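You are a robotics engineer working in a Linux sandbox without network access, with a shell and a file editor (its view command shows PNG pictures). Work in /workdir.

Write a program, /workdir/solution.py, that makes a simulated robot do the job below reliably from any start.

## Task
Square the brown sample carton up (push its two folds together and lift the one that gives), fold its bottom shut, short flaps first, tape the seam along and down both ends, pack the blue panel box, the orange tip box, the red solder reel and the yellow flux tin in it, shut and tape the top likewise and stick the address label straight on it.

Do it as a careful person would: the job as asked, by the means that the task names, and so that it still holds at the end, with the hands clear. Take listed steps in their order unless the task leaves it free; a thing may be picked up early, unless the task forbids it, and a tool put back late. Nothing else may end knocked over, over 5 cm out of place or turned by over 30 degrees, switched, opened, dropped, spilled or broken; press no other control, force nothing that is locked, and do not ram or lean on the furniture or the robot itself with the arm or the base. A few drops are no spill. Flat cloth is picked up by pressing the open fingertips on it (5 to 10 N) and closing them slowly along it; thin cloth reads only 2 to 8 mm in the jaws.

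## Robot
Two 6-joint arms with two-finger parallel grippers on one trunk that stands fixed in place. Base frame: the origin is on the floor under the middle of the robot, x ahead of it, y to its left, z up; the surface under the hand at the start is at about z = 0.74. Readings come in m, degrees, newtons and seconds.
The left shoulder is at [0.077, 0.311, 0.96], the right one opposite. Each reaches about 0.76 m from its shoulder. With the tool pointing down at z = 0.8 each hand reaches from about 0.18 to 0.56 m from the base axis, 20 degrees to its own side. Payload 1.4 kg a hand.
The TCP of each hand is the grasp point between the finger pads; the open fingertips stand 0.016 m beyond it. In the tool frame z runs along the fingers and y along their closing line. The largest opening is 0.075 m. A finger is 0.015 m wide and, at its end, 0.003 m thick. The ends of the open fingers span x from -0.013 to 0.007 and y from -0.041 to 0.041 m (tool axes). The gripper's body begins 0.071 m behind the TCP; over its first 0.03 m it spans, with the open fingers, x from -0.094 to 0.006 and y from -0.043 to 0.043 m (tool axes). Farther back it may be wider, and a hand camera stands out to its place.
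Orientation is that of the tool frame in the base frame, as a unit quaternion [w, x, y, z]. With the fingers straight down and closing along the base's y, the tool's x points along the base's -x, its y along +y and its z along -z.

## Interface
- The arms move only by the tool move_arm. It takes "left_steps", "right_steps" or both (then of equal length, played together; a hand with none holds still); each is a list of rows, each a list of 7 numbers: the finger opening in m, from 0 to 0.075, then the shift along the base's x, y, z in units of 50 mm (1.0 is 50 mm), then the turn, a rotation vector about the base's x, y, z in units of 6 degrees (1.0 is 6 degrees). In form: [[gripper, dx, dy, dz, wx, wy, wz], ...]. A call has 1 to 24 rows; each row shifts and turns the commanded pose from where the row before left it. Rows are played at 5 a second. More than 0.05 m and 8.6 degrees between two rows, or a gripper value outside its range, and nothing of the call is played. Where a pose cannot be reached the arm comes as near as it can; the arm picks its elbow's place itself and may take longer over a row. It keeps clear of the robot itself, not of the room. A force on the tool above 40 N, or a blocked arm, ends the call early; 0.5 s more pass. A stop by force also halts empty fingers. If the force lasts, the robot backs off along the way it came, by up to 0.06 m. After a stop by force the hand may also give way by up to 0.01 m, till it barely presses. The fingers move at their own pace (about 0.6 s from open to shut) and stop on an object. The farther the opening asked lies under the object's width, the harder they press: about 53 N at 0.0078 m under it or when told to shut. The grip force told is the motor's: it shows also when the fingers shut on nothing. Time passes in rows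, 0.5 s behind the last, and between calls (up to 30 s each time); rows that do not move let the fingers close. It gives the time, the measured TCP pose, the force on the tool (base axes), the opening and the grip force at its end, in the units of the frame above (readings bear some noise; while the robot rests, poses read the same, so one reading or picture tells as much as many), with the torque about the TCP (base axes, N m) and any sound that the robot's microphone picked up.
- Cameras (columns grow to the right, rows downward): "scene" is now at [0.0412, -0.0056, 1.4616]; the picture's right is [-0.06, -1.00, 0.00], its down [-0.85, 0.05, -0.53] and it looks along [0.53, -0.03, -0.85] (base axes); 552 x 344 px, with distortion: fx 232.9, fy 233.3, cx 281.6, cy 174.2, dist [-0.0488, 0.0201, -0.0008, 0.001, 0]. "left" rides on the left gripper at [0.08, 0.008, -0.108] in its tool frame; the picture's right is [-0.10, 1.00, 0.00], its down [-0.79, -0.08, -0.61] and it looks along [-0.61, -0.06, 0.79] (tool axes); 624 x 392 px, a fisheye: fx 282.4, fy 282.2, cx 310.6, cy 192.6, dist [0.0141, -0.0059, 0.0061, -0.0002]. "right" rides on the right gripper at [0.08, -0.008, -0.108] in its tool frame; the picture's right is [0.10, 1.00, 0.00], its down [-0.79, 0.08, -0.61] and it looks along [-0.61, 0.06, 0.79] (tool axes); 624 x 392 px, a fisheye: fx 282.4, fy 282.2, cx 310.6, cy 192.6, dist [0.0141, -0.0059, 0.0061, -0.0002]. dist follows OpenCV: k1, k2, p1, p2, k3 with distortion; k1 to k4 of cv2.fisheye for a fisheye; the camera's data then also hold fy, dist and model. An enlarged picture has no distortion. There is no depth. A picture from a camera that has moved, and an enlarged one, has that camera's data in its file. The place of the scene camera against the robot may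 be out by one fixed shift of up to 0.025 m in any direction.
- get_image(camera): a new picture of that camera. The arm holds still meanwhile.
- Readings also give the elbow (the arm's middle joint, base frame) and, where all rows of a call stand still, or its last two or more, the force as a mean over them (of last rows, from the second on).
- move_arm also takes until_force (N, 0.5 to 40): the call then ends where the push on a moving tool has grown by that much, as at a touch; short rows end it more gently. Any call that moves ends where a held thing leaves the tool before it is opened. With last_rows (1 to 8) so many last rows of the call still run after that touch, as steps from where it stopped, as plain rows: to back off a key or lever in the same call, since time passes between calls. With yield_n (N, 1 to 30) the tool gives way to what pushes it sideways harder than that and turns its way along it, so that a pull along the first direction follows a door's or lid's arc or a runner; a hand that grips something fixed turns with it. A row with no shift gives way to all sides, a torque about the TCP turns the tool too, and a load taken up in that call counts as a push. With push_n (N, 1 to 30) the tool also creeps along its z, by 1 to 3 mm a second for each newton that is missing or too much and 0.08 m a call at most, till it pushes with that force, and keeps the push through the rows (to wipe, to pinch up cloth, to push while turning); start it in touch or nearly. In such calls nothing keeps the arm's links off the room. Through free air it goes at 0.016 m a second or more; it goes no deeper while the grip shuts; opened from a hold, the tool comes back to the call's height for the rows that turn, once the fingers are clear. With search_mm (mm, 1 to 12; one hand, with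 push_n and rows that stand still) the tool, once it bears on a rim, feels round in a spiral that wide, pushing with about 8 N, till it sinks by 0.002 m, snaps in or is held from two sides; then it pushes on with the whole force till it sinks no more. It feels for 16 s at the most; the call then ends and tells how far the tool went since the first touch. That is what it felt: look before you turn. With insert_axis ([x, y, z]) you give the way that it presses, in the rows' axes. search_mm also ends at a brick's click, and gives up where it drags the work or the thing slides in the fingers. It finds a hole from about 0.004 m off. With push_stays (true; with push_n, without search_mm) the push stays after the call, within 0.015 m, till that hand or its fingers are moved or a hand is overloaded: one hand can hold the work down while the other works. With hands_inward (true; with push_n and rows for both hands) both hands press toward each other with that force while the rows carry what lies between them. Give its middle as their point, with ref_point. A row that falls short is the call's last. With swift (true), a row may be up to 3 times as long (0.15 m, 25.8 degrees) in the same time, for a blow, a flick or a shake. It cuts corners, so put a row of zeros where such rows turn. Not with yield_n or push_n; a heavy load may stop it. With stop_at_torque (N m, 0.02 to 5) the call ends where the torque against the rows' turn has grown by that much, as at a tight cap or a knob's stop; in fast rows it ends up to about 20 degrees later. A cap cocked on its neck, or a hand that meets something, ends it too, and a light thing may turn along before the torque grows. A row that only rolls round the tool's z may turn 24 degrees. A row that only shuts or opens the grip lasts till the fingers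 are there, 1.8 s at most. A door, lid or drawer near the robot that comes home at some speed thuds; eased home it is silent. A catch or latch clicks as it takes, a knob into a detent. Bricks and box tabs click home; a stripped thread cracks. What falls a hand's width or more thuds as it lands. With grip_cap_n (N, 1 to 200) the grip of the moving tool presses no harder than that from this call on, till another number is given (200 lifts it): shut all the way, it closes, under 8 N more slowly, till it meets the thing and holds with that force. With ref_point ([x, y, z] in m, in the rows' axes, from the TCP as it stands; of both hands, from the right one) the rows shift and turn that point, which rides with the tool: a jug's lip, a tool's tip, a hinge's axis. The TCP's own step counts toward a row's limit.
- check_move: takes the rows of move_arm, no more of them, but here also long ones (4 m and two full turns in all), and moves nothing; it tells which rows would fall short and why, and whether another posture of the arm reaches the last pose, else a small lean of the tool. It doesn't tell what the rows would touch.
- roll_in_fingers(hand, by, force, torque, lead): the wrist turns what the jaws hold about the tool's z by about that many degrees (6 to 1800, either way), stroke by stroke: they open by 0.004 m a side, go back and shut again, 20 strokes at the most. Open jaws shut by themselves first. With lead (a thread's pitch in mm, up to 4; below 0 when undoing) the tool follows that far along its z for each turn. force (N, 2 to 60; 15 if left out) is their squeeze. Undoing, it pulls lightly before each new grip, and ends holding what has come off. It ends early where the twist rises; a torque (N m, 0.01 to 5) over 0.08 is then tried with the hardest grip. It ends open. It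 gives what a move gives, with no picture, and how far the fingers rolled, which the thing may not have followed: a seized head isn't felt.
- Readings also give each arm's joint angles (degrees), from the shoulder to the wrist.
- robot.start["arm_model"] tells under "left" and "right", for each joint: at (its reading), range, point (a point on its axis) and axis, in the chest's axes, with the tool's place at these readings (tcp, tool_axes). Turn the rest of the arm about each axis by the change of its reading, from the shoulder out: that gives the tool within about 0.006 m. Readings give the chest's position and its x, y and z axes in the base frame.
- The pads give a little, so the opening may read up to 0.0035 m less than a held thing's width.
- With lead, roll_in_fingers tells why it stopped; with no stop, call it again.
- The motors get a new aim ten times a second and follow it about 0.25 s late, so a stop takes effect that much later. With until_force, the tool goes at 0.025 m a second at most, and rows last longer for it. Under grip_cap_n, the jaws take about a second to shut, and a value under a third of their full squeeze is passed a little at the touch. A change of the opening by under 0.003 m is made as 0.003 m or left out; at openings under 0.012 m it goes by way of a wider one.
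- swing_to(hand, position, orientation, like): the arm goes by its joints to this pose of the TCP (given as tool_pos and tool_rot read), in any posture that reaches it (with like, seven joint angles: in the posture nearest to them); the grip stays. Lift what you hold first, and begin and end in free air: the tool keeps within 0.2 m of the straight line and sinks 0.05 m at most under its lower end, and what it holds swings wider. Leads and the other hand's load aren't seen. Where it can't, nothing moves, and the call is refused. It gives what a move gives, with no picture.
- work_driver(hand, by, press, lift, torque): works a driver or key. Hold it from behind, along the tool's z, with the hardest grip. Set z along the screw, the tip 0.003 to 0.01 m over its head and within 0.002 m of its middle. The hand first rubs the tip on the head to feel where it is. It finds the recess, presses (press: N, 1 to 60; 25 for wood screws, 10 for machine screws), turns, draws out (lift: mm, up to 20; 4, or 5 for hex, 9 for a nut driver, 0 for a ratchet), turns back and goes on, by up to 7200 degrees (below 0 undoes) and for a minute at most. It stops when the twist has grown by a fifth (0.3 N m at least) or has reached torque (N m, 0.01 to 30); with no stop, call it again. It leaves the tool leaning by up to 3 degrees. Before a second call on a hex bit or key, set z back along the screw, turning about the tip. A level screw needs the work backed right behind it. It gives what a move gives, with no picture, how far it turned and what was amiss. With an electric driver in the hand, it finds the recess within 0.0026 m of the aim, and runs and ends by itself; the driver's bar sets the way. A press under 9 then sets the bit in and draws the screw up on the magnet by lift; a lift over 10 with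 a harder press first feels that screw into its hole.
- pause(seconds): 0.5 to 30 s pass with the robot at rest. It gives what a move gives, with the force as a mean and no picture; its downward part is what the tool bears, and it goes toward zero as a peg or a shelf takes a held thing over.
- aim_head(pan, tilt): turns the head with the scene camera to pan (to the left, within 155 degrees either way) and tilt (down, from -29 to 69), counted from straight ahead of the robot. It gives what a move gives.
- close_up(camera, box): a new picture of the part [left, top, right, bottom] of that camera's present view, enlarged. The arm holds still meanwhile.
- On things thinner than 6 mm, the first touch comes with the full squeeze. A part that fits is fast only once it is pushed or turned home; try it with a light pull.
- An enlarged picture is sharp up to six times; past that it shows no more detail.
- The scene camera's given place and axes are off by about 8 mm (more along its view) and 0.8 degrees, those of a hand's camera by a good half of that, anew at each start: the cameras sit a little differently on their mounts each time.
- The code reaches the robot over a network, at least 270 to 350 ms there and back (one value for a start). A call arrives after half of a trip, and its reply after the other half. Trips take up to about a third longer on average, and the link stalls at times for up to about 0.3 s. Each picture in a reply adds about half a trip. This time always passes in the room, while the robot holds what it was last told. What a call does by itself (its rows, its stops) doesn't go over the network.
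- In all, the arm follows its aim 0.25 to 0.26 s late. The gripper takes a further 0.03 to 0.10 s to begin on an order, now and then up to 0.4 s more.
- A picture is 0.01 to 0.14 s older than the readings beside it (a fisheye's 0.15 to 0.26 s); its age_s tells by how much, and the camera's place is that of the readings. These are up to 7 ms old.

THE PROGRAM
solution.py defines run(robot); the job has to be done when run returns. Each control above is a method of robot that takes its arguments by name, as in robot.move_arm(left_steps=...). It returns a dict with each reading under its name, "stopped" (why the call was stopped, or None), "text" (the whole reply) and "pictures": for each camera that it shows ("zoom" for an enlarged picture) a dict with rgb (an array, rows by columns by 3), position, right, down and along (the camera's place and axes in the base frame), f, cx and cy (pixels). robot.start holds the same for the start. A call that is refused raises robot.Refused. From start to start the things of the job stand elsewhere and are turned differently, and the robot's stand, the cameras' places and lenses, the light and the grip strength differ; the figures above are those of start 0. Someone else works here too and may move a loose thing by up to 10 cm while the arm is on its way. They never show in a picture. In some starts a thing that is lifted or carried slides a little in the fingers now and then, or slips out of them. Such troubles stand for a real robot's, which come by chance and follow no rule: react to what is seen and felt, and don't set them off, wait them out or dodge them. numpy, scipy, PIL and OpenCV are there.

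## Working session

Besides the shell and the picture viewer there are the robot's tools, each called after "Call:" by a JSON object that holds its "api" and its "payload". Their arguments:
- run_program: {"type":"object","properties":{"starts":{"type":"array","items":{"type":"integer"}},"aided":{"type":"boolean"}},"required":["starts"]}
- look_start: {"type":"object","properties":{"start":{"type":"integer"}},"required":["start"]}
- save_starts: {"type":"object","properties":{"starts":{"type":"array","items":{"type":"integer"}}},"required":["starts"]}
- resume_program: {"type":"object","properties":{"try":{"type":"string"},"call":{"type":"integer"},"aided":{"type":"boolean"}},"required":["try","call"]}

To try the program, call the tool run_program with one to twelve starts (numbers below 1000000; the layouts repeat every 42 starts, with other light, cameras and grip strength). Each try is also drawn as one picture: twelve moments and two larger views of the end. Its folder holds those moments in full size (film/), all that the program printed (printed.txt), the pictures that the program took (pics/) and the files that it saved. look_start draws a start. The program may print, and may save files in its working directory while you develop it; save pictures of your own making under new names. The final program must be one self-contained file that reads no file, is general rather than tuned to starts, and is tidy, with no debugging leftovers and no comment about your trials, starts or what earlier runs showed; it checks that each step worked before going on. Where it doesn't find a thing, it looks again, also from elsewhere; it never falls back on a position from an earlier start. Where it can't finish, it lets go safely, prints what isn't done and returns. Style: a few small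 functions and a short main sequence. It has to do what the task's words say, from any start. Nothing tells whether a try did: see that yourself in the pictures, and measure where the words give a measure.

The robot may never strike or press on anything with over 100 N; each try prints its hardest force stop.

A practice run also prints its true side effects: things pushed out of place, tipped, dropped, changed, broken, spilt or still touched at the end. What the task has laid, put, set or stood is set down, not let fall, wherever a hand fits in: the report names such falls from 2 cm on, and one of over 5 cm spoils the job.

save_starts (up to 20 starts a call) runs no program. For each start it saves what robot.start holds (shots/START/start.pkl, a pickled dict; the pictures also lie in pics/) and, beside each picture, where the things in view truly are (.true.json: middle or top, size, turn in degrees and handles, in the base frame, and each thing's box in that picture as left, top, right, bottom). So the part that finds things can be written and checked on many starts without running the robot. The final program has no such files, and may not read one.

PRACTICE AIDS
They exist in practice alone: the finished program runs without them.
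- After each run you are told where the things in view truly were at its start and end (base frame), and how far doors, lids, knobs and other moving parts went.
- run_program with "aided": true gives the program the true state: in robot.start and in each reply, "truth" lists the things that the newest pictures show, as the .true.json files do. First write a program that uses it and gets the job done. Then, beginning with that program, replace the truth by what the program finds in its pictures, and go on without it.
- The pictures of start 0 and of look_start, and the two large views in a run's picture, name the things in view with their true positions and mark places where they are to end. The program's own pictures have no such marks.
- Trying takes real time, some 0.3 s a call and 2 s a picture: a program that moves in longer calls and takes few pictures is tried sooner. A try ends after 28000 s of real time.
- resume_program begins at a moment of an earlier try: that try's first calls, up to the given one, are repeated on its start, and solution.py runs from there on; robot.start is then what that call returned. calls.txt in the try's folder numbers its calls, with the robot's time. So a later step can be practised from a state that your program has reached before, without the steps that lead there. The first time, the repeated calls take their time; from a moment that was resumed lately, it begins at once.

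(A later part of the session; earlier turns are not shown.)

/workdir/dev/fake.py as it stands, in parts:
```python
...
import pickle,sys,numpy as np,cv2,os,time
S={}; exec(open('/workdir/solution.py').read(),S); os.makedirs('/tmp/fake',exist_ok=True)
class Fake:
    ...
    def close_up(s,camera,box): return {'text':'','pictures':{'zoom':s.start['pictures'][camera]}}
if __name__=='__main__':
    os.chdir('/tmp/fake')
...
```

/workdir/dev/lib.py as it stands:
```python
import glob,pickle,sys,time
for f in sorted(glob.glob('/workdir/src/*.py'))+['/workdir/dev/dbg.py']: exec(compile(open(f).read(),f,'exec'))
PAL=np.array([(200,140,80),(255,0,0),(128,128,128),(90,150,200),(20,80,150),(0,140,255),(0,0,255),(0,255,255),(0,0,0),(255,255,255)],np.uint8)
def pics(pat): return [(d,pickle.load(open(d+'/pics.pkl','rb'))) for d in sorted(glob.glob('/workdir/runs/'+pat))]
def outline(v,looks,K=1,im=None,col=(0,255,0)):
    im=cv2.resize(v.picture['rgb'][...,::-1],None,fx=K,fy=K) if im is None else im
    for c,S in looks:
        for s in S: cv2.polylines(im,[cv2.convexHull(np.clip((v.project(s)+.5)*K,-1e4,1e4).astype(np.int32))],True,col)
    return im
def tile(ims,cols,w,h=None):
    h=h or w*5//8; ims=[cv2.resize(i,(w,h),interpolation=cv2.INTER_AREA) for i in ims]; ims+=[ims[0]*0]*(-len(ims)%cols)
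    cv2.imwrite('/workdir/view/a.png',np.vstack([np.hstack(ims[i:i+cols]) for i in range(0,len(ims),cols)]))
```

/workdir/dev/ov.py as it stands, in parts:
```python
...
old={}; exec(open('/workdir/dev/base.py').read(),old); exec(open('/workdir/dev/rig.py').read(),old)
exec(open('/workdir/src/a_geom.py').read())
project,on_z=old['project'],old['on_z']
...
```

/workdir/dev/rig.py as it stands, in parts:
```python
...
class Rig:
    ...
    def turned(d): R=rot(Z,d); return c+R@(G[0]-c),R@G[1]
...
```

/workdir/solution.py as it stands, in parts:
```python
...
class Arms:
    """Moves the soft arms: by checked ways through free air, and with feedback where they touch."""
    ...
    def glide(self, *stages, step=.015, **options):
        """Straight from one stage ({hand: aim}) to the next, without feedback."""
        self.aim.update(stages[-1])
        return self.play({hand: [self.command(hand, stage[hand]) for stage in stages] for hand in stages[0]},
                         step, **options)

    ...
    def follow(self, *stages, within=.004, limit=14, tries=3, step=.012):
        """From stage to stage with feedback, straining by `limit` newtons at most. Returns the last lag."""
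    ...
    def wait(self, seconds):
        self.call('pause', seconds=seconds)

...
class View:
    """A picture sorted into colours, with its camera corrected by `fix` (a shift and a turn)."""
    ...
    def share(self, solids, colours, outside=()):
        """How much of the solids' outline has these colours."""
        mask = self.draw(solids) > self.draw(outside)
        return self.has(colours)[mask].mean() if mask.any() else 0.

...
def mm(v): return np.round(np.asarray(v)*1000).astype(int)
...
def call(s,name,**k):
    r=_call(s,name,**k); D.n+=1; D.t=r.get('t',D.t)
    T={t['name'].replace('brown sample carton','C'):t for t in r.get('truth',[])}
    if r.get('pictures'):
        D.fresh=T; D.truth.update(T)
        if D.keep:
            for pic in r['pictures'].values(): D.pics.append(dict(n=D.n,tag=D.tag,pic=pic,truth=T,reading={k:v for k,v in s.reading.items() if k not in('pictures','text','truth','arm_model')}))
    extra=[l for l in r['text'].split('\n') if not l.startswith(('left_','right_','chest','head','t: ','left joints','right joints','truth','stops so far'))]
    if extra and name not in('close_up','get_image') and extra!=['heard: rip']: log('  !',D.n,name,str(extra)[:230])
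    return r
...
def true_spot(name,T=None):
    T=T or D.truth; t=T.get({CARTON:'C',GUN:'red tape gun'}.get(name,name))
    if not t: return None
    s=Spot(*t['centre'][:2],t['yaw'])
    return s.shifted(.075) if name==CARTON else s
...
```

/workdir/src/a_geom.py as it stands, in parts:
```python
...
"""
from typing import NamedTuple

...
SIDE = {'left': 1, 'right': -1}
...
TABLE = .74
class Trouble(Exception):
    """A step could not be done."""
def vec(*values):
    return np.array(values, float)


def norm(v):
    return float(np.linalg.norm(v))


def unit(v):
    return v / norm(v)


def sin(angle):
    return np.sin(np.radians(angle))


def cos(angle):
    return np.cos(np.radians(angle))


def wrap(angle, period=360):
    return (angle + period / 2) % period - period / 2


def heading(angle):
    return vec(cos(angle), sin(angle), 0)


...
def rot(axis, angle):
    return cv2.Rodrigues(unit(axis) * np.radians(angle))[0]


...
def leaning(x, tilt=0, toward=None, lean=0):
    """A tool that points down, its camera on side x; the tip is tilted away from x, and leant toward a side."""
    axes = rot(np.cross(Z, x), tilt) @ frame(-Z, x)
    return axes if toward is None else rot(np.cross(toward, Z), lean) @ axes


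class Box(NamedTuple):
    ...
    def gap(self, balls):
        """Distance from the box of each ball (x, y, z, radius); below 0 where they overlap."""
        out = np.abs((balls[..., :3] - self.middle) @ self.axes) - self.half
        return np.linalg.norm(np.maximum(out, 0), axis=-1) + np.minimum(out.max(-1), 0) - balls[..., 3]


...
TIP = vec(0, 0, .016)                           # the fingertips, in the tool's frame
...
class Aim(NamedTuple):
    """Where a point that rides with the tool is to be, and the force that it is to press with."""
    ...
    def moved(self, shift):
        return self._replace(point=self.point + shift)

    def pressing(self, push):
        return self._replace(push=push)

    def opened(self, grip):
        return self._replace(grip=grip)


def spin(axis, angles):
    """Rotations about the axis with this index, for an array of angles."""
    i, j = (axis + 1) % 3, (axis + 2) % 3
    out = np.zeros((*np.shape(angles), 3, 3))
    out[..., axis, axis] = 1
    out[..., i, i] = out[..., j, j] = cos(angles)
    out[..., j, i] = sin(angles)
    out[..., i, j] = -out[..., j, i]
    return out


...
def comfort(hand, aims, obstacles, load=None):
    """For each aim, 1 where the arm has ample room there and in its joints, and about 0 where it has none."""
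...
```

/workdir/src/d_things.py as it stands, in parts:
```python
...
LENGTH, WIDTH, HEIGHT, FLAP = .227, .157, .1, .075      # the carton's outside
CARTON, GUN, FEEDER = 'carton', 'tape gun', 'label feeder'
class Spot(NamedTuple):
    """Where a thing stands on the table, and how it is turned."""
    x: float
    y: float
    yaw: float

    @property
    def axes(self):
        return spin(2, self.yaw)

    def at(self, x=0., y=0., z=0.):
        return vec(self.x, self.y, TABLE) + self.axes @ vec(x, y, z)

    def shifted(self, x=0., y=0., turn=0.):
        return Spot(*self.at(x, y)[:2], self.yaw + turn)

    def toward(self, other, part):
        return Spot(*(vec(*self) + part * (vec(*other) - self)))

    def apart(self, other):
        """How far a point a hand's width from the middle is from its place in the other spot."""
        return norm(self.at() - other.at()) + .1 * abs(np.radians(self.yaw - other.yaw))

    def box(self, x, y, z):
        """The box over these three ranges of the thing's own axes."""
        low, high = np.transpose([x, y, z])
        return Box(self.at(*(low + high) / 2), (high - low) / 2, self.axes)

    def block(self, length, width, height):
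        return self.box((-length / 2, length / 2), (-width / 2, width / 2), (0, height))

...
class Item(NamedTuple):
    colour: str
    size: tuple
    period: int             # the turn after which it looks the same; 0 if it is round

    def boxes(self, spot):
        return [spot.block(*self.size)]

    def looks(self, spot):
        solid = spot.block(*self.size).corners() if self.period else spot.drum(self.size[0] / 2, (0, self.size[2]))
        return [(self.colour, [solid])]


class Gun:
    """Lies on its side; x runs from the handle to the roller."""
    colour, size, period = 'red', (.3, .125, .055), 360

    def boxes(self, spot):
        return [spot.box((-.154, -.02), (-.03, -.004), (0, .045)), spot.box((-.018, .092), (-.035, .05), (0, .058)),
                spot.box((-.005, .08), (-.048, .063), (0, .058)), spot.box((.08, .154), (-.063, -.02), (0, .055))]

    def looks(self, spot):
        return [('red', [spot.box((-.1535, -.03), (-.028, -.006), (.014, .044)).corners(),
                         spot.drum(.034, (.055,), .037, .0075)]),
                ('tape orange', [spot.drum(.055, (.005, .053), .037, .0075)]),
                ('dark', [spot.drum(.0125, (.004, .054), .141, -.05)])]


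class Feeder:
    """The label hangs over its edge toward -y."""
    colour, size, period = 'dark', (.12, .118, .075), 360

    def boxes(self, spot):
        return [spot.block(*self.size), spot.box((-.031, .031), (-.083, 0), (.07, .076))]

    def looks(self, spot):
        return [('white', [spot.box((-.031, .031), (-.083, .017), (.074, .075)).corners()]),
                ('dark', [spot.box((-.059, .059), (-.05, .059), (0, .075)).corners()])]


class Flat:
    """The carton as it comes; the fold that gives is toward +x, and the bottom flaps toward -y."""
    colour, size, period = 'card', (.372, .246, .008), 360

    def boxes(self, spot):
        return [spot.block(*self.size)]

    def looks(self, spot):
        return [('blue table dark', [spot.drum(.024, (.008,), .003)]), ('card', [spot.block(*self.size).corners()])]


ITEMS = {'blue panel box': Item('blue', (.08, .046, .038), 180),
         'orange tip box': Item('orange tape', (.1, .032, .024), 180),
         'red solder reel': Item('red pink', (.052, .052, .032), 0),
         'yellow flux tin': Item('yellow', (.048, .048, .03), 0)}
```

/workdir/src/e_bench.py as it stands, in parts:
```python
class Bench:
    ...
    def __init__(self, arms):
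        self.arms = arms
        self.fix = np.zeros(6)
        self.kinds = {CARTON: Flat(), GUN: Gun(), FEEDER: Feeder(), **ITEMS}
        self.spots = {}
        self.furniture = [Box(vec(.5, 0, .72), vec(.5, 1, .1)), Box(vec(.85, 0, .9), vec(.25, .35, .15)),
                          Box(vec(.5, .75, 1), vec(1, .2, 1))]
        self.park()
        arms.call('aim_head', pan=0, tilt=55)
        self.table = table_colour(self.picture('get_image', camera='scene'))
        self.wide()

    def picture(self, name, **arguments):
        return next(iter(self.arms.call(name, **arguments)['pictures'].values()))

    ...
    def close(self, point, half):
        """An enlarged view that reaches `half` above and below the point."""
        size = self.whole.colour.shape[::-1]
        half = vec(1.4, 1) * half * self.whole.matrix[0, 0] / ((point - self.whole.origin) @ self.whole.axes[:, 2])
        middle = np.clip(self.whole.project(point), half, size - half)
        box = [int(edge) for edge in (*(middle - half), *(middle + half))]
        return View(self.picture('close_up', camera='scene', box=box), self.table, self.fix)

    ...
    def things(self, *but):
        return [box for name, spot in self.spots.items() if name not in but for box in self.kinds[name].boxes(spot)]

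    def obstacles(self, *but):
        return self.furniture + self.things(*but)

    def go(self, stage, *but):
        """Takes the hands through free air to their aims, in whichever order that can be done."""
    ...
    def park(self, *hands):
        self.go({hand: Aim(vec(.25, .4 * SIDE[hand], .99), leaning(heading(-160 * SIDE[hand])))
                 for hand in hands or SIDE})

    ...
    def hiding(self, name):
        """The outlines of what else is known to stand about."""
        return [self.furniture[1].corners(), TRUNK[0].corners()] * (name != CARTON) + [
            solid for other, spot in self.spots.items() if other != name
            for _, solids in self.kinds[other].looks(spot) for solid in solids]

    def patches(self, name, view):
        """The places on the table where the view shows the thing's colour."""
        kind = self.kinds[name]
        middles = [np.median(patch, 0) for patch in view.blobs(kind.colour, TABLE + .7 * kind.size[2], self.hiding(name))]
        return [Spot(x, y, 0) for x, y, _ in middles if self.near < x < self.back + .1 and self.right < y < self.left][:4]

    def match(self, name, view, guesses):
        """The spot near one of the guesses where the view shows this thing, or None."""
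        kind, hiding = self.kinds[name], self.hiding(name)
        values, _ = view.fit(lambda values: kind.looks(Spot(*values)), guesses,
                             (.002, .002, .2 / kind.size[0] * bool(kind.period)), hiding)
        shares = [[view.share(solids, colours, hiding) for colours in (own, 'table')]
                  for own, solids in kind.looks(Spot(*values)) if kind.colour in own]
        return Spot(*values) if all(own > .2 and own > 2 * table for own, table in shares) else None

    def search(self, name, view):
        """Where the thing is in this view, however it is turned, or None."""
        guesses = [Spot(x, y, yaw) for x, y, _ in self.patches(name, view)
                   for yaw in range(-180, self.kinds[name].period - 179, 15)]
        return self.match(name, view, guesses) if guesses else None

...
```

```bash
cd /workdir && python3 - <<'E'
s=open('src/a_geom.py').read()
s=s.replace("from typing import NamedTuple","from itertools import product\nfrom typing import NamedTuple")
s=s.replace('''def spin(axis''','''def touching(point, axes, toward):
    """Shut fingertips with that corner on the point which is foremost in this direction."""
    return Aim(point, axes, 0., TIP + vec(.007, .003, 0) * np.clip(3 * toward @ axes, -1, 1))


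def spin(axis''')
s+='''

def easiest(hand, way, obstacles, *ranges, load=None):
    """The most comfortable way(hand, *style), a list of aims, and its score; a range's first values are preferred."""
    ways = [way(hand, *style) for style in product(*ranges)]
    scores = comfort(hand, sum(ways, []), obstacles, load).reshape(len(ways), -1).min(1)
    scores -= .03 * np.sum(list(product(*(range(len(values)) for values in ranges))), 1)
    return ways[scores.argmax()], scores.max()


def together(way, obstacles, *ranges):
    """The easiest ways of both hands as stages ({hand: aim}), and the worse score."""
    ways, scores = zip(*(easiest(hand, way, obstacles, *ranges) for hand in SIDE))
    return [dict(zip(SIDE, aims)) for aims in zip(*ways)], min(scores)
'''
open('src/a_geom.py','w').write(s)

s=open('src/d_things.py').read()
s=s.replace('''    """Where a thing stands on the table, and how it is turned."""
    x: float
    y: float
    yaw: float
''','''    """Where a thing stands on the table, how it is turned, and how far the carton's creases are bent."""
    x: float
    y: float
    yaw: float
    bend: float = 0.
''')
s=s.replace("return Spot(*self.at(x, y)[:2], self.yaw + turn)","return Spot(*self.at(x, y)[:2], self.yaw + turn, self.bend)")
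s=s.replace("    period: int             # the turn after which it looks the same; 0 if it is round\n","    period: int             # the turn after which it looks the same; 0 if it is round\n    bends = False\n")
s=s.replace("colour, size, period = 'red', (.3, .125, .055), 360","colour, size, period, bends = 'red', (.3, .125, .055), 360, False")
s=s.replace("colour, size, period = 'dark', (.12, .118, .075), 360","colour, size, period, bends = 'dark', (.12, .118, .075), 360, False")
a=s.index('class Flat'); b=s.index('ITEMS =')
s=s[:a]+'''class Flat:
    """The carton as it comes; the fold that gives is toward +x, and the bottom flaps are toward -y."""
    colour, size, period, bends = 'card', (.372, .246, .008), 180, False

    def boxes(self, spot):
        return [spot.block(*self.size)]

    def looks(self, spot):
        return [('card', [spot.block(*self.size).corners()])]


class Tube:
    """The opened carton on its side; bend is the angle of its short walls to the table."""
    colour, size, period, bends = 'card', (.33, .246, .157), 180, True

    def boxes(self, spot):
        shift, height = .152 * cos(spot.bend), .152 * sin(spot.bend) + .005
        return [spot.box((part * shift - .114 + min(0, shift / 3), part * shift + .114 + max(0, shift / 3)),
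                         (-.123, .123), (part * height, (part + 1 / 3) * height)) for part in (0, 1 / 3, 2 / 3)]

    def looks(self, spot):
        floor = spot.block(LENGTH, .246, .003).corners()
        return [('card', [np.vstack([floor, floor + spot.axes @ vec(cos(spot.bend), 0, sin(spot.bend)) * .153])])]


class Standing(NamedTuple):
    """The squared carton, x along its seam; bend is how far the pair of flaps being worked on is folded in."""
    rim: float              # the height of the upper creases
    pair: str
    colour, size, period, bends = 'card tape', (.3, .2, .24), 180, True

    def boxes(self, spot):
        short, long = (spot.bend, 0) if self.pair == 'short' else (90, spot.bend)
        flaps = []
        for turn, half, across, angle in ((0, .112, .072, short), (180, .112, .072, short),
                                          (90, .0765, .11, long), (270, .0765, .11, long)):
            axes = spin(2, spot.yaw + turn) @ spin(1, -angle)
            flaps.append(Box(spot.shifted(turn=turn).at(half, 0, self.rim) + axes[:, 2] * FLAP / 2,
                             vec(.002, across, FLAP / 2), axes))
        return [spot.block(LENGTH, WIDTH, self.rim), *flaps]

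    def looks(self, spot):
        return [(self.colour, [box.corners() for box in self.boxes(spot)])]


'''+s[b:]
open('src/d_things.py','w').write(s)

s=open('src/e_bench.py').read()
s=s.replace("{CARTON: Flat(), GUN: Gun(), FEEDER: Feeder(), **ITEMS}","{GUN: Gun(), CARTON: Flat(), FEEDER: Feeder(), **ITEMS}")
s=s.replace("""        return View(self.picture('close_up', camera='scene', box=box), self.table, self.fix)""","""        self.detail = View(self.picture('close_up', camera='scene', box=box), self.table, self.fix)
        return self.detail""")
s=s.replace("if other != name\n","if other != name and self.kinds[other].size[2] > .01\n")
s=s.replace("(.002, .002, .2 / kind.size[0] * bool(kind.period)), hiding)","(.002, .002, .2 / kind.size[0] * bool(kind.period), 2 * kind.bends), hiding)")
s=s.replace("""        guesses = [Spot(x, y, yaw) for x, y, _ in self.patches(name, view)
                   for yaw in range(-180, self.kinds[name].period - 179, 15)]""","""        last = self.spots.get(name, Spot(0, 0, -90))
        guesses = [Spot(place.x, place.y, last.yaw + turn - self.kinds[name].period / 2, last.bend)
                   for place in self.patches(name, view) for turn in range(0, self.kinds[name].period + 1, 15)]""")
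s+='''
    def approach(self, name, plan):
        """Goes to the first stage of plan(spot), afresh if the thing has moved by then. Returns the other stages."""
        for _ in range(4):
            spot = self.spots[name]
            stages = plan(spot)
            self.go(stages[0])
            if self.find(name).apart(spot) < .012:
                return stages[1:]
        raise Trouble('the %s does not stay in one place' % name)

    def room(self, points, *but):
        """How far the points are from the nearest thing."""
        balls = np.c_[points, np.zeros(len(points))]
        return min(box.gap(balls).min() for box in self.furniture[1:] + self.things(*but))
'''
open('src/e_bench.py','w').write(s)
E
cat > src/f_square.py <<'E'


# ---------------------------------------------------------------- squaring the carton up

def outline(spot, length, width):
    """Points round a rectangle on the table."""
    corners = [spot.at(i * length / 2, j * width / 2, .01) for i, j in ((1, 1), (1, -1), (-1, -1), (-1, 1), (1, 1))]
    return np.vstack([np.linspace(a, b, 12) for a, b in zip(corners, corners[1:])])


def at_folds(bench, spot):
    """The fingertips on the table beside the flat carton's two folds, and their score."""
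    def way(hand, tilt, lean):
        inward = SIDE[hand] * spot.axes[:, 0]
        axes = leaning(-spot.axes[:, 1], tilt, inward, lean + 6 * (hand == 'left'))
        return [touching(spot.at(0, -.01, .001) - .198 * inward, axes, -Z)]
    return together(way, bench.obstacles(CARTON), (0, 12, -12), (22,))


def place_to_open(bench):
    """The spot near the flat carton's own that leaves most room for it and the hands."""
    spot = bench.spots[CARTON]
    spots = [Spot(x, y, yaw) for x in np.arange(max(.3, bench.near + .1), .53, .02)
             for y in np.arange(-.12, .13, .015) for yaw in range(-120, -59, 10)]

    def score(goal):
        halfway = bench.room(outline(spot.toward(goal, .5), .372, .246), CARTON)
        return min(bench.room(outline(goal, .372, .246), CARTON) / .02, 1) + min(halfway / .04, 0) - (
            goal.apart(spot) + 1.5 * abs(goal.x - .38) + abs(goal.yaw + 90) / 200)

    spots = sorted([spot] * (abs(spot.yaw + 90) < 30) + spots, key=score)[-120:]
    return max(spots, key=lambda goal: score(goal) + 2 * at_folds(bench, goal)[1] + .15 * (goal is spot))


def drag_flat(bench, goal):
    """Two fingertips press on the flat carton and slide it toward the goal."""
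    def plan(spot):
        end = spot.toward(goal, min(1, 60 / (abs(goal.yaw - spot.yaw) + 1)))
        across = heading(-90 - (end.yaw - spot.yaw) / 2 - spot.yaw)[:2] * vec(.11, .08)

        def way(hand, tilt, turn):
            axes = leaning(heading(180 - SIDE[hand] * turn), tilt)
            aims = [touching(spot.toward(end, part).at(*-SIDE[hand] * across, .008), axes, -Z) for part in (0, .33, .67, 1)]
            pull = unit(aims[-1].point - aims[0].point + 1e-6)
            return [aims[0].moved(.05 * Z), aims[0].pressing(-5 * Z), *(aim.pressing(2 * pull - 5 * Z) for aim in aims[1:]),
                    aims[-1].moved(.05 * Z)]
        return together(way, bench.obstacles(CARTON), (10, 25), (20, 50))[0]

    spot = bench.spots[CARTON]
    bench.arms.glide(*bench.approach(CARTON, plan), step=.008)
    bench.spots[CARTON] = spot.toward(goal, min(1, 60 / (abs(goal.yaw - spot.yaw) + 1)))
    bench.find(CARTON)


def lay_out(bench):
    """Brings the flat carton, its print to the right, to where it can be opened."""
    spot = bench.find(CARTON)
    plain = [bench.detail.share([spot.shifted(turn=turn).box((.04, .17), (-.025, .025), (.007, .008)).corners()], 'card')
             for turn in (0, 180)]
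    if plain[0] > plain[1]:
        bench.spots[CARTON] = spot._replace(yaw=wrap(spot.yaw + 270) - 90)
    for _ in range(6):
        goal = place_to_open(bench)
        if goal.apart(bench.spots[CARTON]) < .012:
            return
        drag_flat(bench, goal)


def lift_fold(bench):
    """Pushes the two folds together and lifts the right one."""
    arms = bench.arms

    def plan(spot):
        tips = at_folds(bench, spot)[0][0]
        return [{hand: aim.moved(height * Z) for hand, aim in tips.items()} for height in (.06, .012, -.008)]

    stages = bench.approach(CARTON, plan)
    arms.follow(stages[0], within=.003)
    arms.glide(stages[1], step=.004)
    spot = bench.spots[CARTON]
    along, away, _ = spot.axes.T
    left, right = (aim.moved((arms.point(hand, aim.at)[2] - aim.point[2] + rise) * Z + SIDE[hand] * .016 * along)
                   for (hand, aim), rise in zip(stages[1].items(), (-.001, .002)))
    for angle, force in ((0, 0), (0, 10), (0, 25), (2, 25), (5, 25), (9, 22), (15, 15), (25, 9), (40, 5), (55, 4), (72, 3)):
        fold = right.moved(.15 * ((cos(angle) - 1) * along + sin(angle) * Z)).pressing(-force * along)
        arms.glide({'left': left.pressing(force * along - Z), 'right': fold._replace(axes=rot(away, angle / 3) @ fold.axes)},
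                   step=.005)
    arms.glide({'left': left.moved(.06 * Z - .04 * along), 'right': arms.aim['right'].moved(.03 * Z + .1 * along)})
    bench.kinds[CARTON], bench.spots[CARTON] = Tube(), spot.shifted(-.075)._replace(bend=40)
    if bench.find(CARTON).bend < 15:
        bench.kinds[CARTON], bench.spots[CARTON] = Flat(), bench.spots[CARTON].shifted(.075)._replace(bend=0)


def overbend(bench, most):
    """Takes the upper right edge between open fingers and holds it past square till the creases have set."""
    arms = bench.arms

    def edge(spot, angle, push=0., down=0., off=0.):
        along, away, _ = spot.axes.T
        point = spot.at(.11, -.01, .002) + .152 * (cos(angle) * along + sin(angle) * Z)
        depth = .015 * cos(angle / 2) / sin(angle / 2) - off
        return Aim(point - depth * (cos(angle / 2) * along + sin(angle / 2) * Z),
                   leaning(-away, 8, -along, min(55, 90 - angle / 2)), .03, push=-push * along - down * Z)

    def plan(spot):
        along, away, _ = spot.axes.T
        foot = touching(spot.at(-.114, -.01, .003), leaning(-away, 0, along, 32), along)
        return [{'left': foot.moved(.04 * Z - .025 * along), 'right': edge(spot, spot.bend, off=.06)},
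                {'left': foot.moved(-.008 * along), 'right': edge(spot, spot.bend, off=.005)},
                *({'left': foot.pressing(1.5 * along), 'right': edge(spot, angle, 2, max(0, angle - 62) / 4)}
                  for angle in np.linspace(spot.bend, 92, 5)),
                {'left': foot.moved(.01 * Z - .02 * along)}, {'left': foot.moved(.1 * Z - .06 * along)},
                {'left': foot.moved(.17 * Z - .17 * along)}]

    for stage in bench.approach(CARTON, plan):
        arms.glide(stage, step=.01)
    spot = bench.spots[CARTON]
    for angle in np.linspace(100, most, 5):
        arms.glide({'right': edge(spot, angle, 1.5, 17 - angle / 10)}, step=.008)
    arms.wait(25)
    for angle in np.linspace(most - 12, 92, 4):
        arms.glide({'right': edge(spot, angle, 0, 1.5)}, step=.008)
    arms.glide({'right': edge(spot, 90, off=.06)})
    bench.spots[CARTON] = spot._replace(bend=90)
    bench.find(CARTON)


def square_up(bench):
    for _ in range(4):
        if isinstance(bench.kinds[CARTON], Flat):
            lay_out(bench)
            lift_fold(bench)
    for most in (145, 150, 155):
        if isinstance(bench.kinds[CARTON], Tube) and bench.spots[CARTON].bend < 84:
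            overbend(bench, most)
    if bench.spots[CARTON].bend < 80:
        raise Trouble('the carton does not open')
E
cat > src/g_carry.py <<'E'


# ---------------------------------------------------------------- moving the squared carton

BOTTOM_UP, UPRIGHT = .171, .1                           # the height of the upper creases


def work_spot(bench, yaw):
    """A place that suits both arms, and where the carton has room to turn."""
    def score(spot):
        return min(bench.room(spot.at(z=.02)[None], CARTON), .19) - .25 * norm(spot.at() - vec(.41, -.02, TABLE))
    return max((Spot(x, y, yaw) for x in np.arange(max(.3, bench.near + .135), .52, .01)
                for y in np.arange(-.12, .12, .01)), key=score)


def pinched(bench, path, half, force):
    """Stages that carry the carton between two fingertips; path lists their middle and the way from left to right."""
    def way(hand, lean, tilt, roll):
        def aim(middle, azimuth, off=0.):
            inward, away = SIDE[hand] * heading(azimuth), heading(azimuth + 90)
            axes = rot(np.cross(away, Z), tilt) @ leaning(inward * sin(roll) - away * cos(roll), 0, inward, lean)
            return touching(middle - (half + off) * inward, axes, inward).pressing(force * inward * (off == 0))
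        return [aim(*path[0], .04).moved(.03 * Z), aim(*path[0], .012), *(aim(*place) for place in path),
                aim(*path[-1], .012), aim(*path[-1], .04).moved(.03 * Z)]
    return together(way, bench.obstacles(CARTON), (30, 24), (0, 15, -15, 30, -30, 45, -45), (50, 20, 80, -20))


def carry(bench, plan):
    stages = bench.approach(CARTON, lambda spot: plan(spot)[0])
    bench.arms.follow(stages[0])
    bench.arms.glide(*stages[1:], step=.008)


def tip_over(bench, hold, reach, rest, goal):
    """Lifts the carton by a point (y, z) of its end walls, so that it swings round, and sets it down at the goal.

    reach is the point's distance from the farthest lower edge, and rest its height afterwards.
    """
    def plan(spot):
        start, azimuth = spot.at(0, *hold), wrap(spot.yaw + 90, 180) - 90
        roll, level = -np.sign(hold[0]) * spot.axes[:, 1], spot.at(0, hold[0])
        high = level + .05 * roll + (reach + .022) * Z
        path = [(point, azimuth) for point in (start, level + (reach - .017) * Z, level + .02 * roll + (reach + .008) * Z)]
        path += [(high + part * (goal.at(z=reach + .012) - high), azimuth + part * (goal.yaw - azimuth)) for part in (0, .5, 1)]
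        return pinched(bench, path + [(goal.at(z=rest), goal.yaw)], LENGTH / 2, 4.5)
    carry(bench, plan)


def stand_up(bench):
    goal = work_spot(bench, -90)
    tip_over(bench, (-.036, .0785), .177, .159, goal)
    bench.kinds[CARTON], bench.spots[CARTON] = Standing(BOTTOM_UP, 'short'), goal
    bench.find(CARTON)


def bring(bench, yaw):
    """Slides and turns the standing carton to the work spot, at this yaw."""
    for _ in range(7):
        goal = work_spot(bench, yaw)
        if bench.spots[CARTON].apart(goal) < .018:
            return

        def stroke(spot):
            sense = np.sign(goal.yaw - spot.yaw)
            azimuth = wrap(spot.yaw + 88 + 8 * sense, 90) - 88 - 8 * sense
            turn = np.clip(goal.yaw - spot.yaw, -138 - azimuth, -36 - azimuth)
            return azimuth, goal._replace(yaw=spot.yaw + turn, bend=spot.bend)

        def plan(spot):
            azimuth, end = stroke(spot)
            places = [spot.toward(end, part) for part in np.linspace(0, 1, 7)]
            path = [(place.at(z=bench.kinds[CARTON].rim - .025 + .004 * (place is not places[0])),
                     azimuth + place.yaw - spot.yaw) for place in places]
            return pinched(bench, path, LENGTH / 2 if abs(sin(azimuth - spot.yaw)) < .5 else WIDTH / 2, 6)

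        carry(bench, plan)
        bench.spots[CARTON] = stroke(bench.spots[CARTON])[1]
        bench.find(CARTON)
    raise Trouble('the carton does not come to its place')
E
cat > dev/offline.py <<'E'
exec(open('/workdir/dev/lib.py').read())
import json,os
os.makedirs('/tmp/fake',exist_ok=True); os.chdir('/tmp/fake')
def truth(s):
    o={}
    for c in ('left','right','scene'):
        d=json.load(open(f'/workdir/shots/{s}/pics/000_{c}.true.json'))
        for t in d['things']: o[t['name'].replace('brown sample carton','C')]=t
    return o
exec(open('/workdir/dev/fake.py').read().split("if __name__")[0].replace("S={}; exec(open('/workdir/solution.py').read(),S);","S=globals();"))
SCORES=[]
class Dry(Bench):
    def __init__(s,n):
        T=truth(n); s.arms=Arms(Fake(n)); s.kinds={GUN:Gun(),CARTON:Flat(),FEEDER:Feeder(),**ITEMS}; s.n=n
        if 'C' not in T: t=T['C inside']; T['C']=dict(centre=Spot(*t['top'][:2],t['yaw']).at(0,.042),yaw=t['yaw'])
        if 'red tape gun' not in T: T['red tape gun']=dict(centre=(.369,-.356),yaw=10)
        s.spots={k:true_spot(k,T) for k in s.kinds}; g=s.spots[GUN]; s.near=max(.18,g.x-.195); far=g.x+.5; s.back=far-.21; s.left=g.y+.865; s.right=g.y-.32
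        s.furniture=[Box(vec(s.near+.35,0,TABLE-.1),vec(.36,1,.1)),Box(vec(far,(s.left+s.right)/2,.9),vec(.21,.24,.16)),Box(vec(.5,s.left+.22,1),vec(1,.2,1))]
        s.park()
    def find(s,name): return s.spots[name]
_tog=together
def together(*a,**k):
    r=_tog(*a,**k); SCORES.append(r[1]); return r
def F(s): return '(%.2f,%.2f,%.0f)'%s[:3]
E
cat > /tmp/t.py <<'E'
exec(open('/workdir/dev/offline.py').read())
for n in range(20):
    t=time.time(); b=Dry(n); s=b.spots[CARTON]; g=place_to_open(b); o=[n,F(s),F(g),'room',mm(b.room(outline(g,.372,.246),CARTON)),'c %.2f'%at_folds(b,g)[1]]
    try:
        b.spots[CARTON]=g.shifted(-.075)._replace(bend=90); b.kinds[CARTON]=Tube(); w=work_spot(b,-90); o+=['work',F(w),mm(b.room(w.at(z=.02)[None],CARTON))]
        SCORES.clear(); stand_up(b); bring(b,-40); bring(b,-220); bring(b,-270); o+=[np.round(SCORES,2)]
    except Trouble as e: o+=[e,np.round(SCORES,2)]
    print(*o,'%.0fs'%(time.time()-t))
E
python3 /tmp/t.py
```

```text
Traceback (most recent call last):
  File "/tmp/t.py", line 3, in <module>
    t=time.time(); b=Dry(n); s=b.spots[CARTON]; g=place_to_open(b); o=[n,F(s),F(g),'room',mm(b.room(outline(g,.372,.246),CARTON)),'c %.2f'%at_folds(b,g)[1]]
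                                                  ~~~~~~~~~~~~~^^^
  File "/workdir/src/f_square.py", line 31, in place_to_open
    spots = sorted([spot] * (abs(spot.yaw + 90) < 30) + spots, key=score)[-120:]
            ~~~~~~^^^^^^^^^^^^^^^^^^^^^^^^^^^^^^^^^^^^^^^^^^^^^^^^^^^^^^^
  File "/workdir/src/f_square.py", line 27, in score
    halfway = bench.room(outline(spot.toward(goal, .5), .372, .246), CARTON)
                         ~~~~~~~^^^^^^^^^^^^^^^^^^^^^^^^^^^^^^^^^^^
  File "<string>", line 6, in outline
AttributeError: 'Spot' object has no attribute 'picture'
```

```bash
cd /workdir && sed -i 's/def outline(/def overlay(/' dev/lib.py && sed -i 's/\[spot\] \* (abs(spot.yaw + 90) < 30)/[spot] * int(abs(spot.yaw + 90) < 30)/' src/f_square.py && timeout 550 python3 /tmp/t.py
```

```text
0 (0.39,-0.03,-84) (0.36,0.00,-110) room 19 c 0.93 work (0.41,-0.02,-90) 220 [0.97 0.82 0.45 0.88 0.82] 8s
1 (0.50,0.07,-92) (0.42,-0.03,-120) room 22 c 0.91 work (0.46,-0.01,-90) 190 [0.91 0.73 0.67 0.82 0.73] 6s
2 (0.46,-0.01,-108) (0.39,-0.04,-120) room 28 c 0.66 work (0.41,-0.02,-90) 229 [0.91 0.82 0.45 0.88 0.82] 7s
3 (0.46,0.03,-90) (0.39,0.03,-120) room 22 c 0.78 work (0.41,-0.01,-90) 190 [0.91 0.82 0.45 0.88 0.82] 6s
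4 (0.51,-0.02,-90) (0.42,-0.07,-120) room 26 c 0.79 work (0.46,-0.02,-90) 229 [0.91 0.73 0.67 0.82 0.73] 6s
5 (0.47,0.01,-92) (0.39,0.06,-60) room 28 c 0.85 work (0.41,-0.01,-90) 190 [0.97 0.82 0.45 0.88 0.82] 6s
6 (0.27,-0.07,-111) (0.52,0.10,-90) room 16 c 0.97 work (0.33,0.02,-90) 191 [ 0.94  0.91 -0.03  0.94  0.91] 8s
7 (0.41,-0.07,-90) (0.38,-0.06,-110) room 12 c 0.72 work (0.38,-0.02,-90) 189 [0.97 0.85 0.41 0.88 0.85] 7s
8 (0.29,0.07,-106) (0.44,0.06,-90) room 40 c 1.00 work (0.41,0.01,-90) 191 [ 0.97  0.4  -0.15  0.79  0.37] 8s
9 (0.41,-0.02,-90) (0.52,0.02,-90) room 24 c 0.95 work (0.37,-0.03,-90) 192 [0.97 0.85 0.41 0.88 0.85] 8s
10 (0.46,-0.02,-90) (0.39,-0.03,-120) room 32 c 0.82 work (0.41,-0.02,-90) 185 [0.91 0.82 0.45 0.88 0.82] 7s
11 (0.51,-0.02,-90) (0.42,-0.07,-120) room 26 c 0.79 work (0.46,-0.02,-90) 229 [0.91 0.73 0.67 0.82 0.73] 6s
12 (0.42,-0.04,-100) (0.46,0.08,-100) room 21 c 1.00 work (0.41,-0.02,-90) 197 [0.94 0.79 0.42 0.88 0.79] 8s
13 (0.51,-0.01,-7) (0.40,0.04,-60) room 21 c 0.79 work (0.41,-0.00,-90) 191 [0.97 0.83 0.48 0.88 0.85] 8s
14 (0.43,-0.11,-79) (0.37,0.10,-90) room 23 c 1.00 work (0.41,-0.06,-90) 193 [0.91 0.82 0.45 0.86 0.82] 7s
15 (0.40,0.05,-64) (0.36,0.09,-90) room 20 c 0.97 work (0.36,-0.00,-90) 189 [1.   0.88 0.41 0.88 0.88] 10s
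16 (0.40,0.02,-96) (0.46,0.04,-80) room 32 c 1.00 work (0.41,0.01,-90) 193 [0.97 0.79 0.43 0.88 0.79] 8s
17 (0.46,0.03,-90) (0.39,0.03,-120) room 22 c 0.78 work (0.41,-0.01,-90) 190 [0.91 0.82 0.45 0.88 0.82] 6s
18 (0.40,-0.08,-87) (0.38,-0.06,-120) room 13 c 0.94 work (0.39,-0.02,-90) 189 [0.91 0.85 0.41 0.88 0.85] 7s
19 (0.32,0.01,-87) (0.38,0.02,-100) room 59 c 1.00 work (0.41,-0.02,-90) 254 [0.97 0.79 0.42 0.88 0.79] 8s
```

```bash
cd /workdir && python3 - <<'E'
s=open('src/g_carry.py').read()
s=s.replace("leaning(inward * sin(roll) - away * cos(roll), 0, inward, lean)","leaning(heading(180 + SIDE[hand] * roll), 0, inward, lean)")
s=s.replace("(50, 20, 80, -20))","(50, 42, 65))")
open('src/g_carry.py','w').write(s)
s=open('src/f_square.py').read()
a=s.index('def outline'); b=s.index('def at_folds')
s=s[:a]+'''def flat_room(bench, spot):
    """How far the flat carton would lie from the nearest thing."""
    grid = np.array(list(product(np.linspace(-.186, .186, 13), np.linspace(-.123, .123, 9), [.01])))
    return bench.room(spot.at() + grid @ spot.axes.T, CARTON)


'''+s[b:]
s=s.replace("bench.room(outline(spot.toward(goal, .5), .372, .246), CARTON)","flat_room(bench, spot.toward(goal, .5))").replace("bench.room(outline(goal, .372, .246), CARTON)","flat_room(bench, goal)")
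open('src/f_square.py','w').write(s)
E
sed -i 's/b.room(outline(g,.372,.246),CARTON)/flat_room(b,g)/' /tmp/t.py; timeout 550 python3 /tmp/t.py
```

```text
0 (0.39,-0.03,-84) (0.36,0.00,-110) room 19 c 0.93 work (0.41,-0.02,-90) 220 [0.97 0.85 0.76 0.91 0.85] 8s
1 (0.50,0.07,-92) (0.42,-0.03,-120) room 22 c 0.91 work (0.46,-0.01,-90) 190 [0.88 0.75 0.76 0.88 0.76] 6s
2 (0.46,-0.01,-108) (0.39,-0.04,-120) room 27 c 0.66 work (0.41,-0.02,-90) 229 [0.88 0.85 0.76 0.91 0.85] 7s
3 (0.46,0.03,-90) (0.39,0.03,-120) room 22 c 0.78 work (0.41,-0.01,-90) 190 [0.88 0.85 0.69 0.91 0.85] 6s
4 (0.51,-0.02,-90) (0.42,-0.07,-120) room 26 c 0.79 work (0.46,-0.02,-90) 229 [0.88 0.61 0.73 0.88 0.73] 5s
5 (0.47,0.01,-92) (0.37,0.08,-70) room 16 c 0.94 work (0.41,-0.01,-90) 190 [1.   0.85 0.69 0.91 0.85] 7s
6 (0.27,-0.07,-111) (0.34,0.04,-100) room 22 c 0.37 work (0.33,0.02,-90) 191 [0.79 0.91 0.76 0.97 0.91] 8s
7 (0.41,-0.07,-90) (0.38,-0.06,-110) room 12 c 0.72 work (0.38,-0.02,-90) 189 [0.94 0.88 0.88 0.94 0.88] 7s
8 (0.29,0.07,-106) (0.44,0.06,-90) room 41 c 1.00 work (0.41,0.01,-90) 191 [ 0.97 -0.21 -0.21  0.82 -0.21] 8s
9 (0.41,-0.02,-90) (0.38,0.00,-110) room 8 c 0.73 work (0.37,-0.03,-90) 192 [0.91 0.88 0.88 0.94 0.88] 7s
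10 (0.46,-0.02,-90) (0.39,-0.03,-120) room 32 c 0.82 work (0.41,-0.02,-90) 185 [0.88 0.85 0.76 0.91 0.85] 6s
11 (0.51,-0.02,-90) (0.42,-0.07,-120) room 26 c 0.79 work (0.46,-0.02,-90) 229 [0.88 0.61 0.73 0.88 0.73] 5s
12 (0.42,-0.04,-100) (0.52,-0.01,-90) room 4 c 0.97 work (0.41,-0.02,-90) 197 [0.97 0.79 0.53 0.91 0.79] 8s
13 (0.51,-0.01,-7) (0.40,0.04,-60) room 21 c 0.79 work (0.41,-0.00,-90) 191 [0.97 0.85 0.76 0.91 0.85] 7s
14 (0.43,-0.11,-79) (0.37,-0.12,-120) room 25 c 0.48 work (0.41,-0.06,-90) 193 [0.94 0.82 0.76 0.91 0.82] 7s
15 (0.40,0.05,-64) (0.36,0.09,-90) room 20 c 0.97 work (0.36,-0.00,-90) 189 [1.   0.91 0.88 0.97 0.91] 8s
16 (0.40,0.02,-96) (0.46,0.04,-80) room 32 c 1.00 work (0.41,0.01,-90) 193 [0.97 0.82 0.49 0.91 0.82] 8s
17 (0.46,0.03,-90) (0.39,0.03,-120) room 22 c 0.78 work (0.41,-0.01,-90) 190 [0.88 0.85 0.69 0.91 0.85] 6s
18 (0.40,-0.08,-87) (0.38,-0.06,-120) room 13 c 0.94 work (0.39,-0.02,-90) 189 [0.93 0.87 0.88 0.91 0.88] 6s
19 (0.32,0.01,-87) (0.38,0.02,-100) room 59 c 1.00 work (0.41,-0.02,-90) 254 [0.97 0.79 0.64 0.91 0.79] 9s
```

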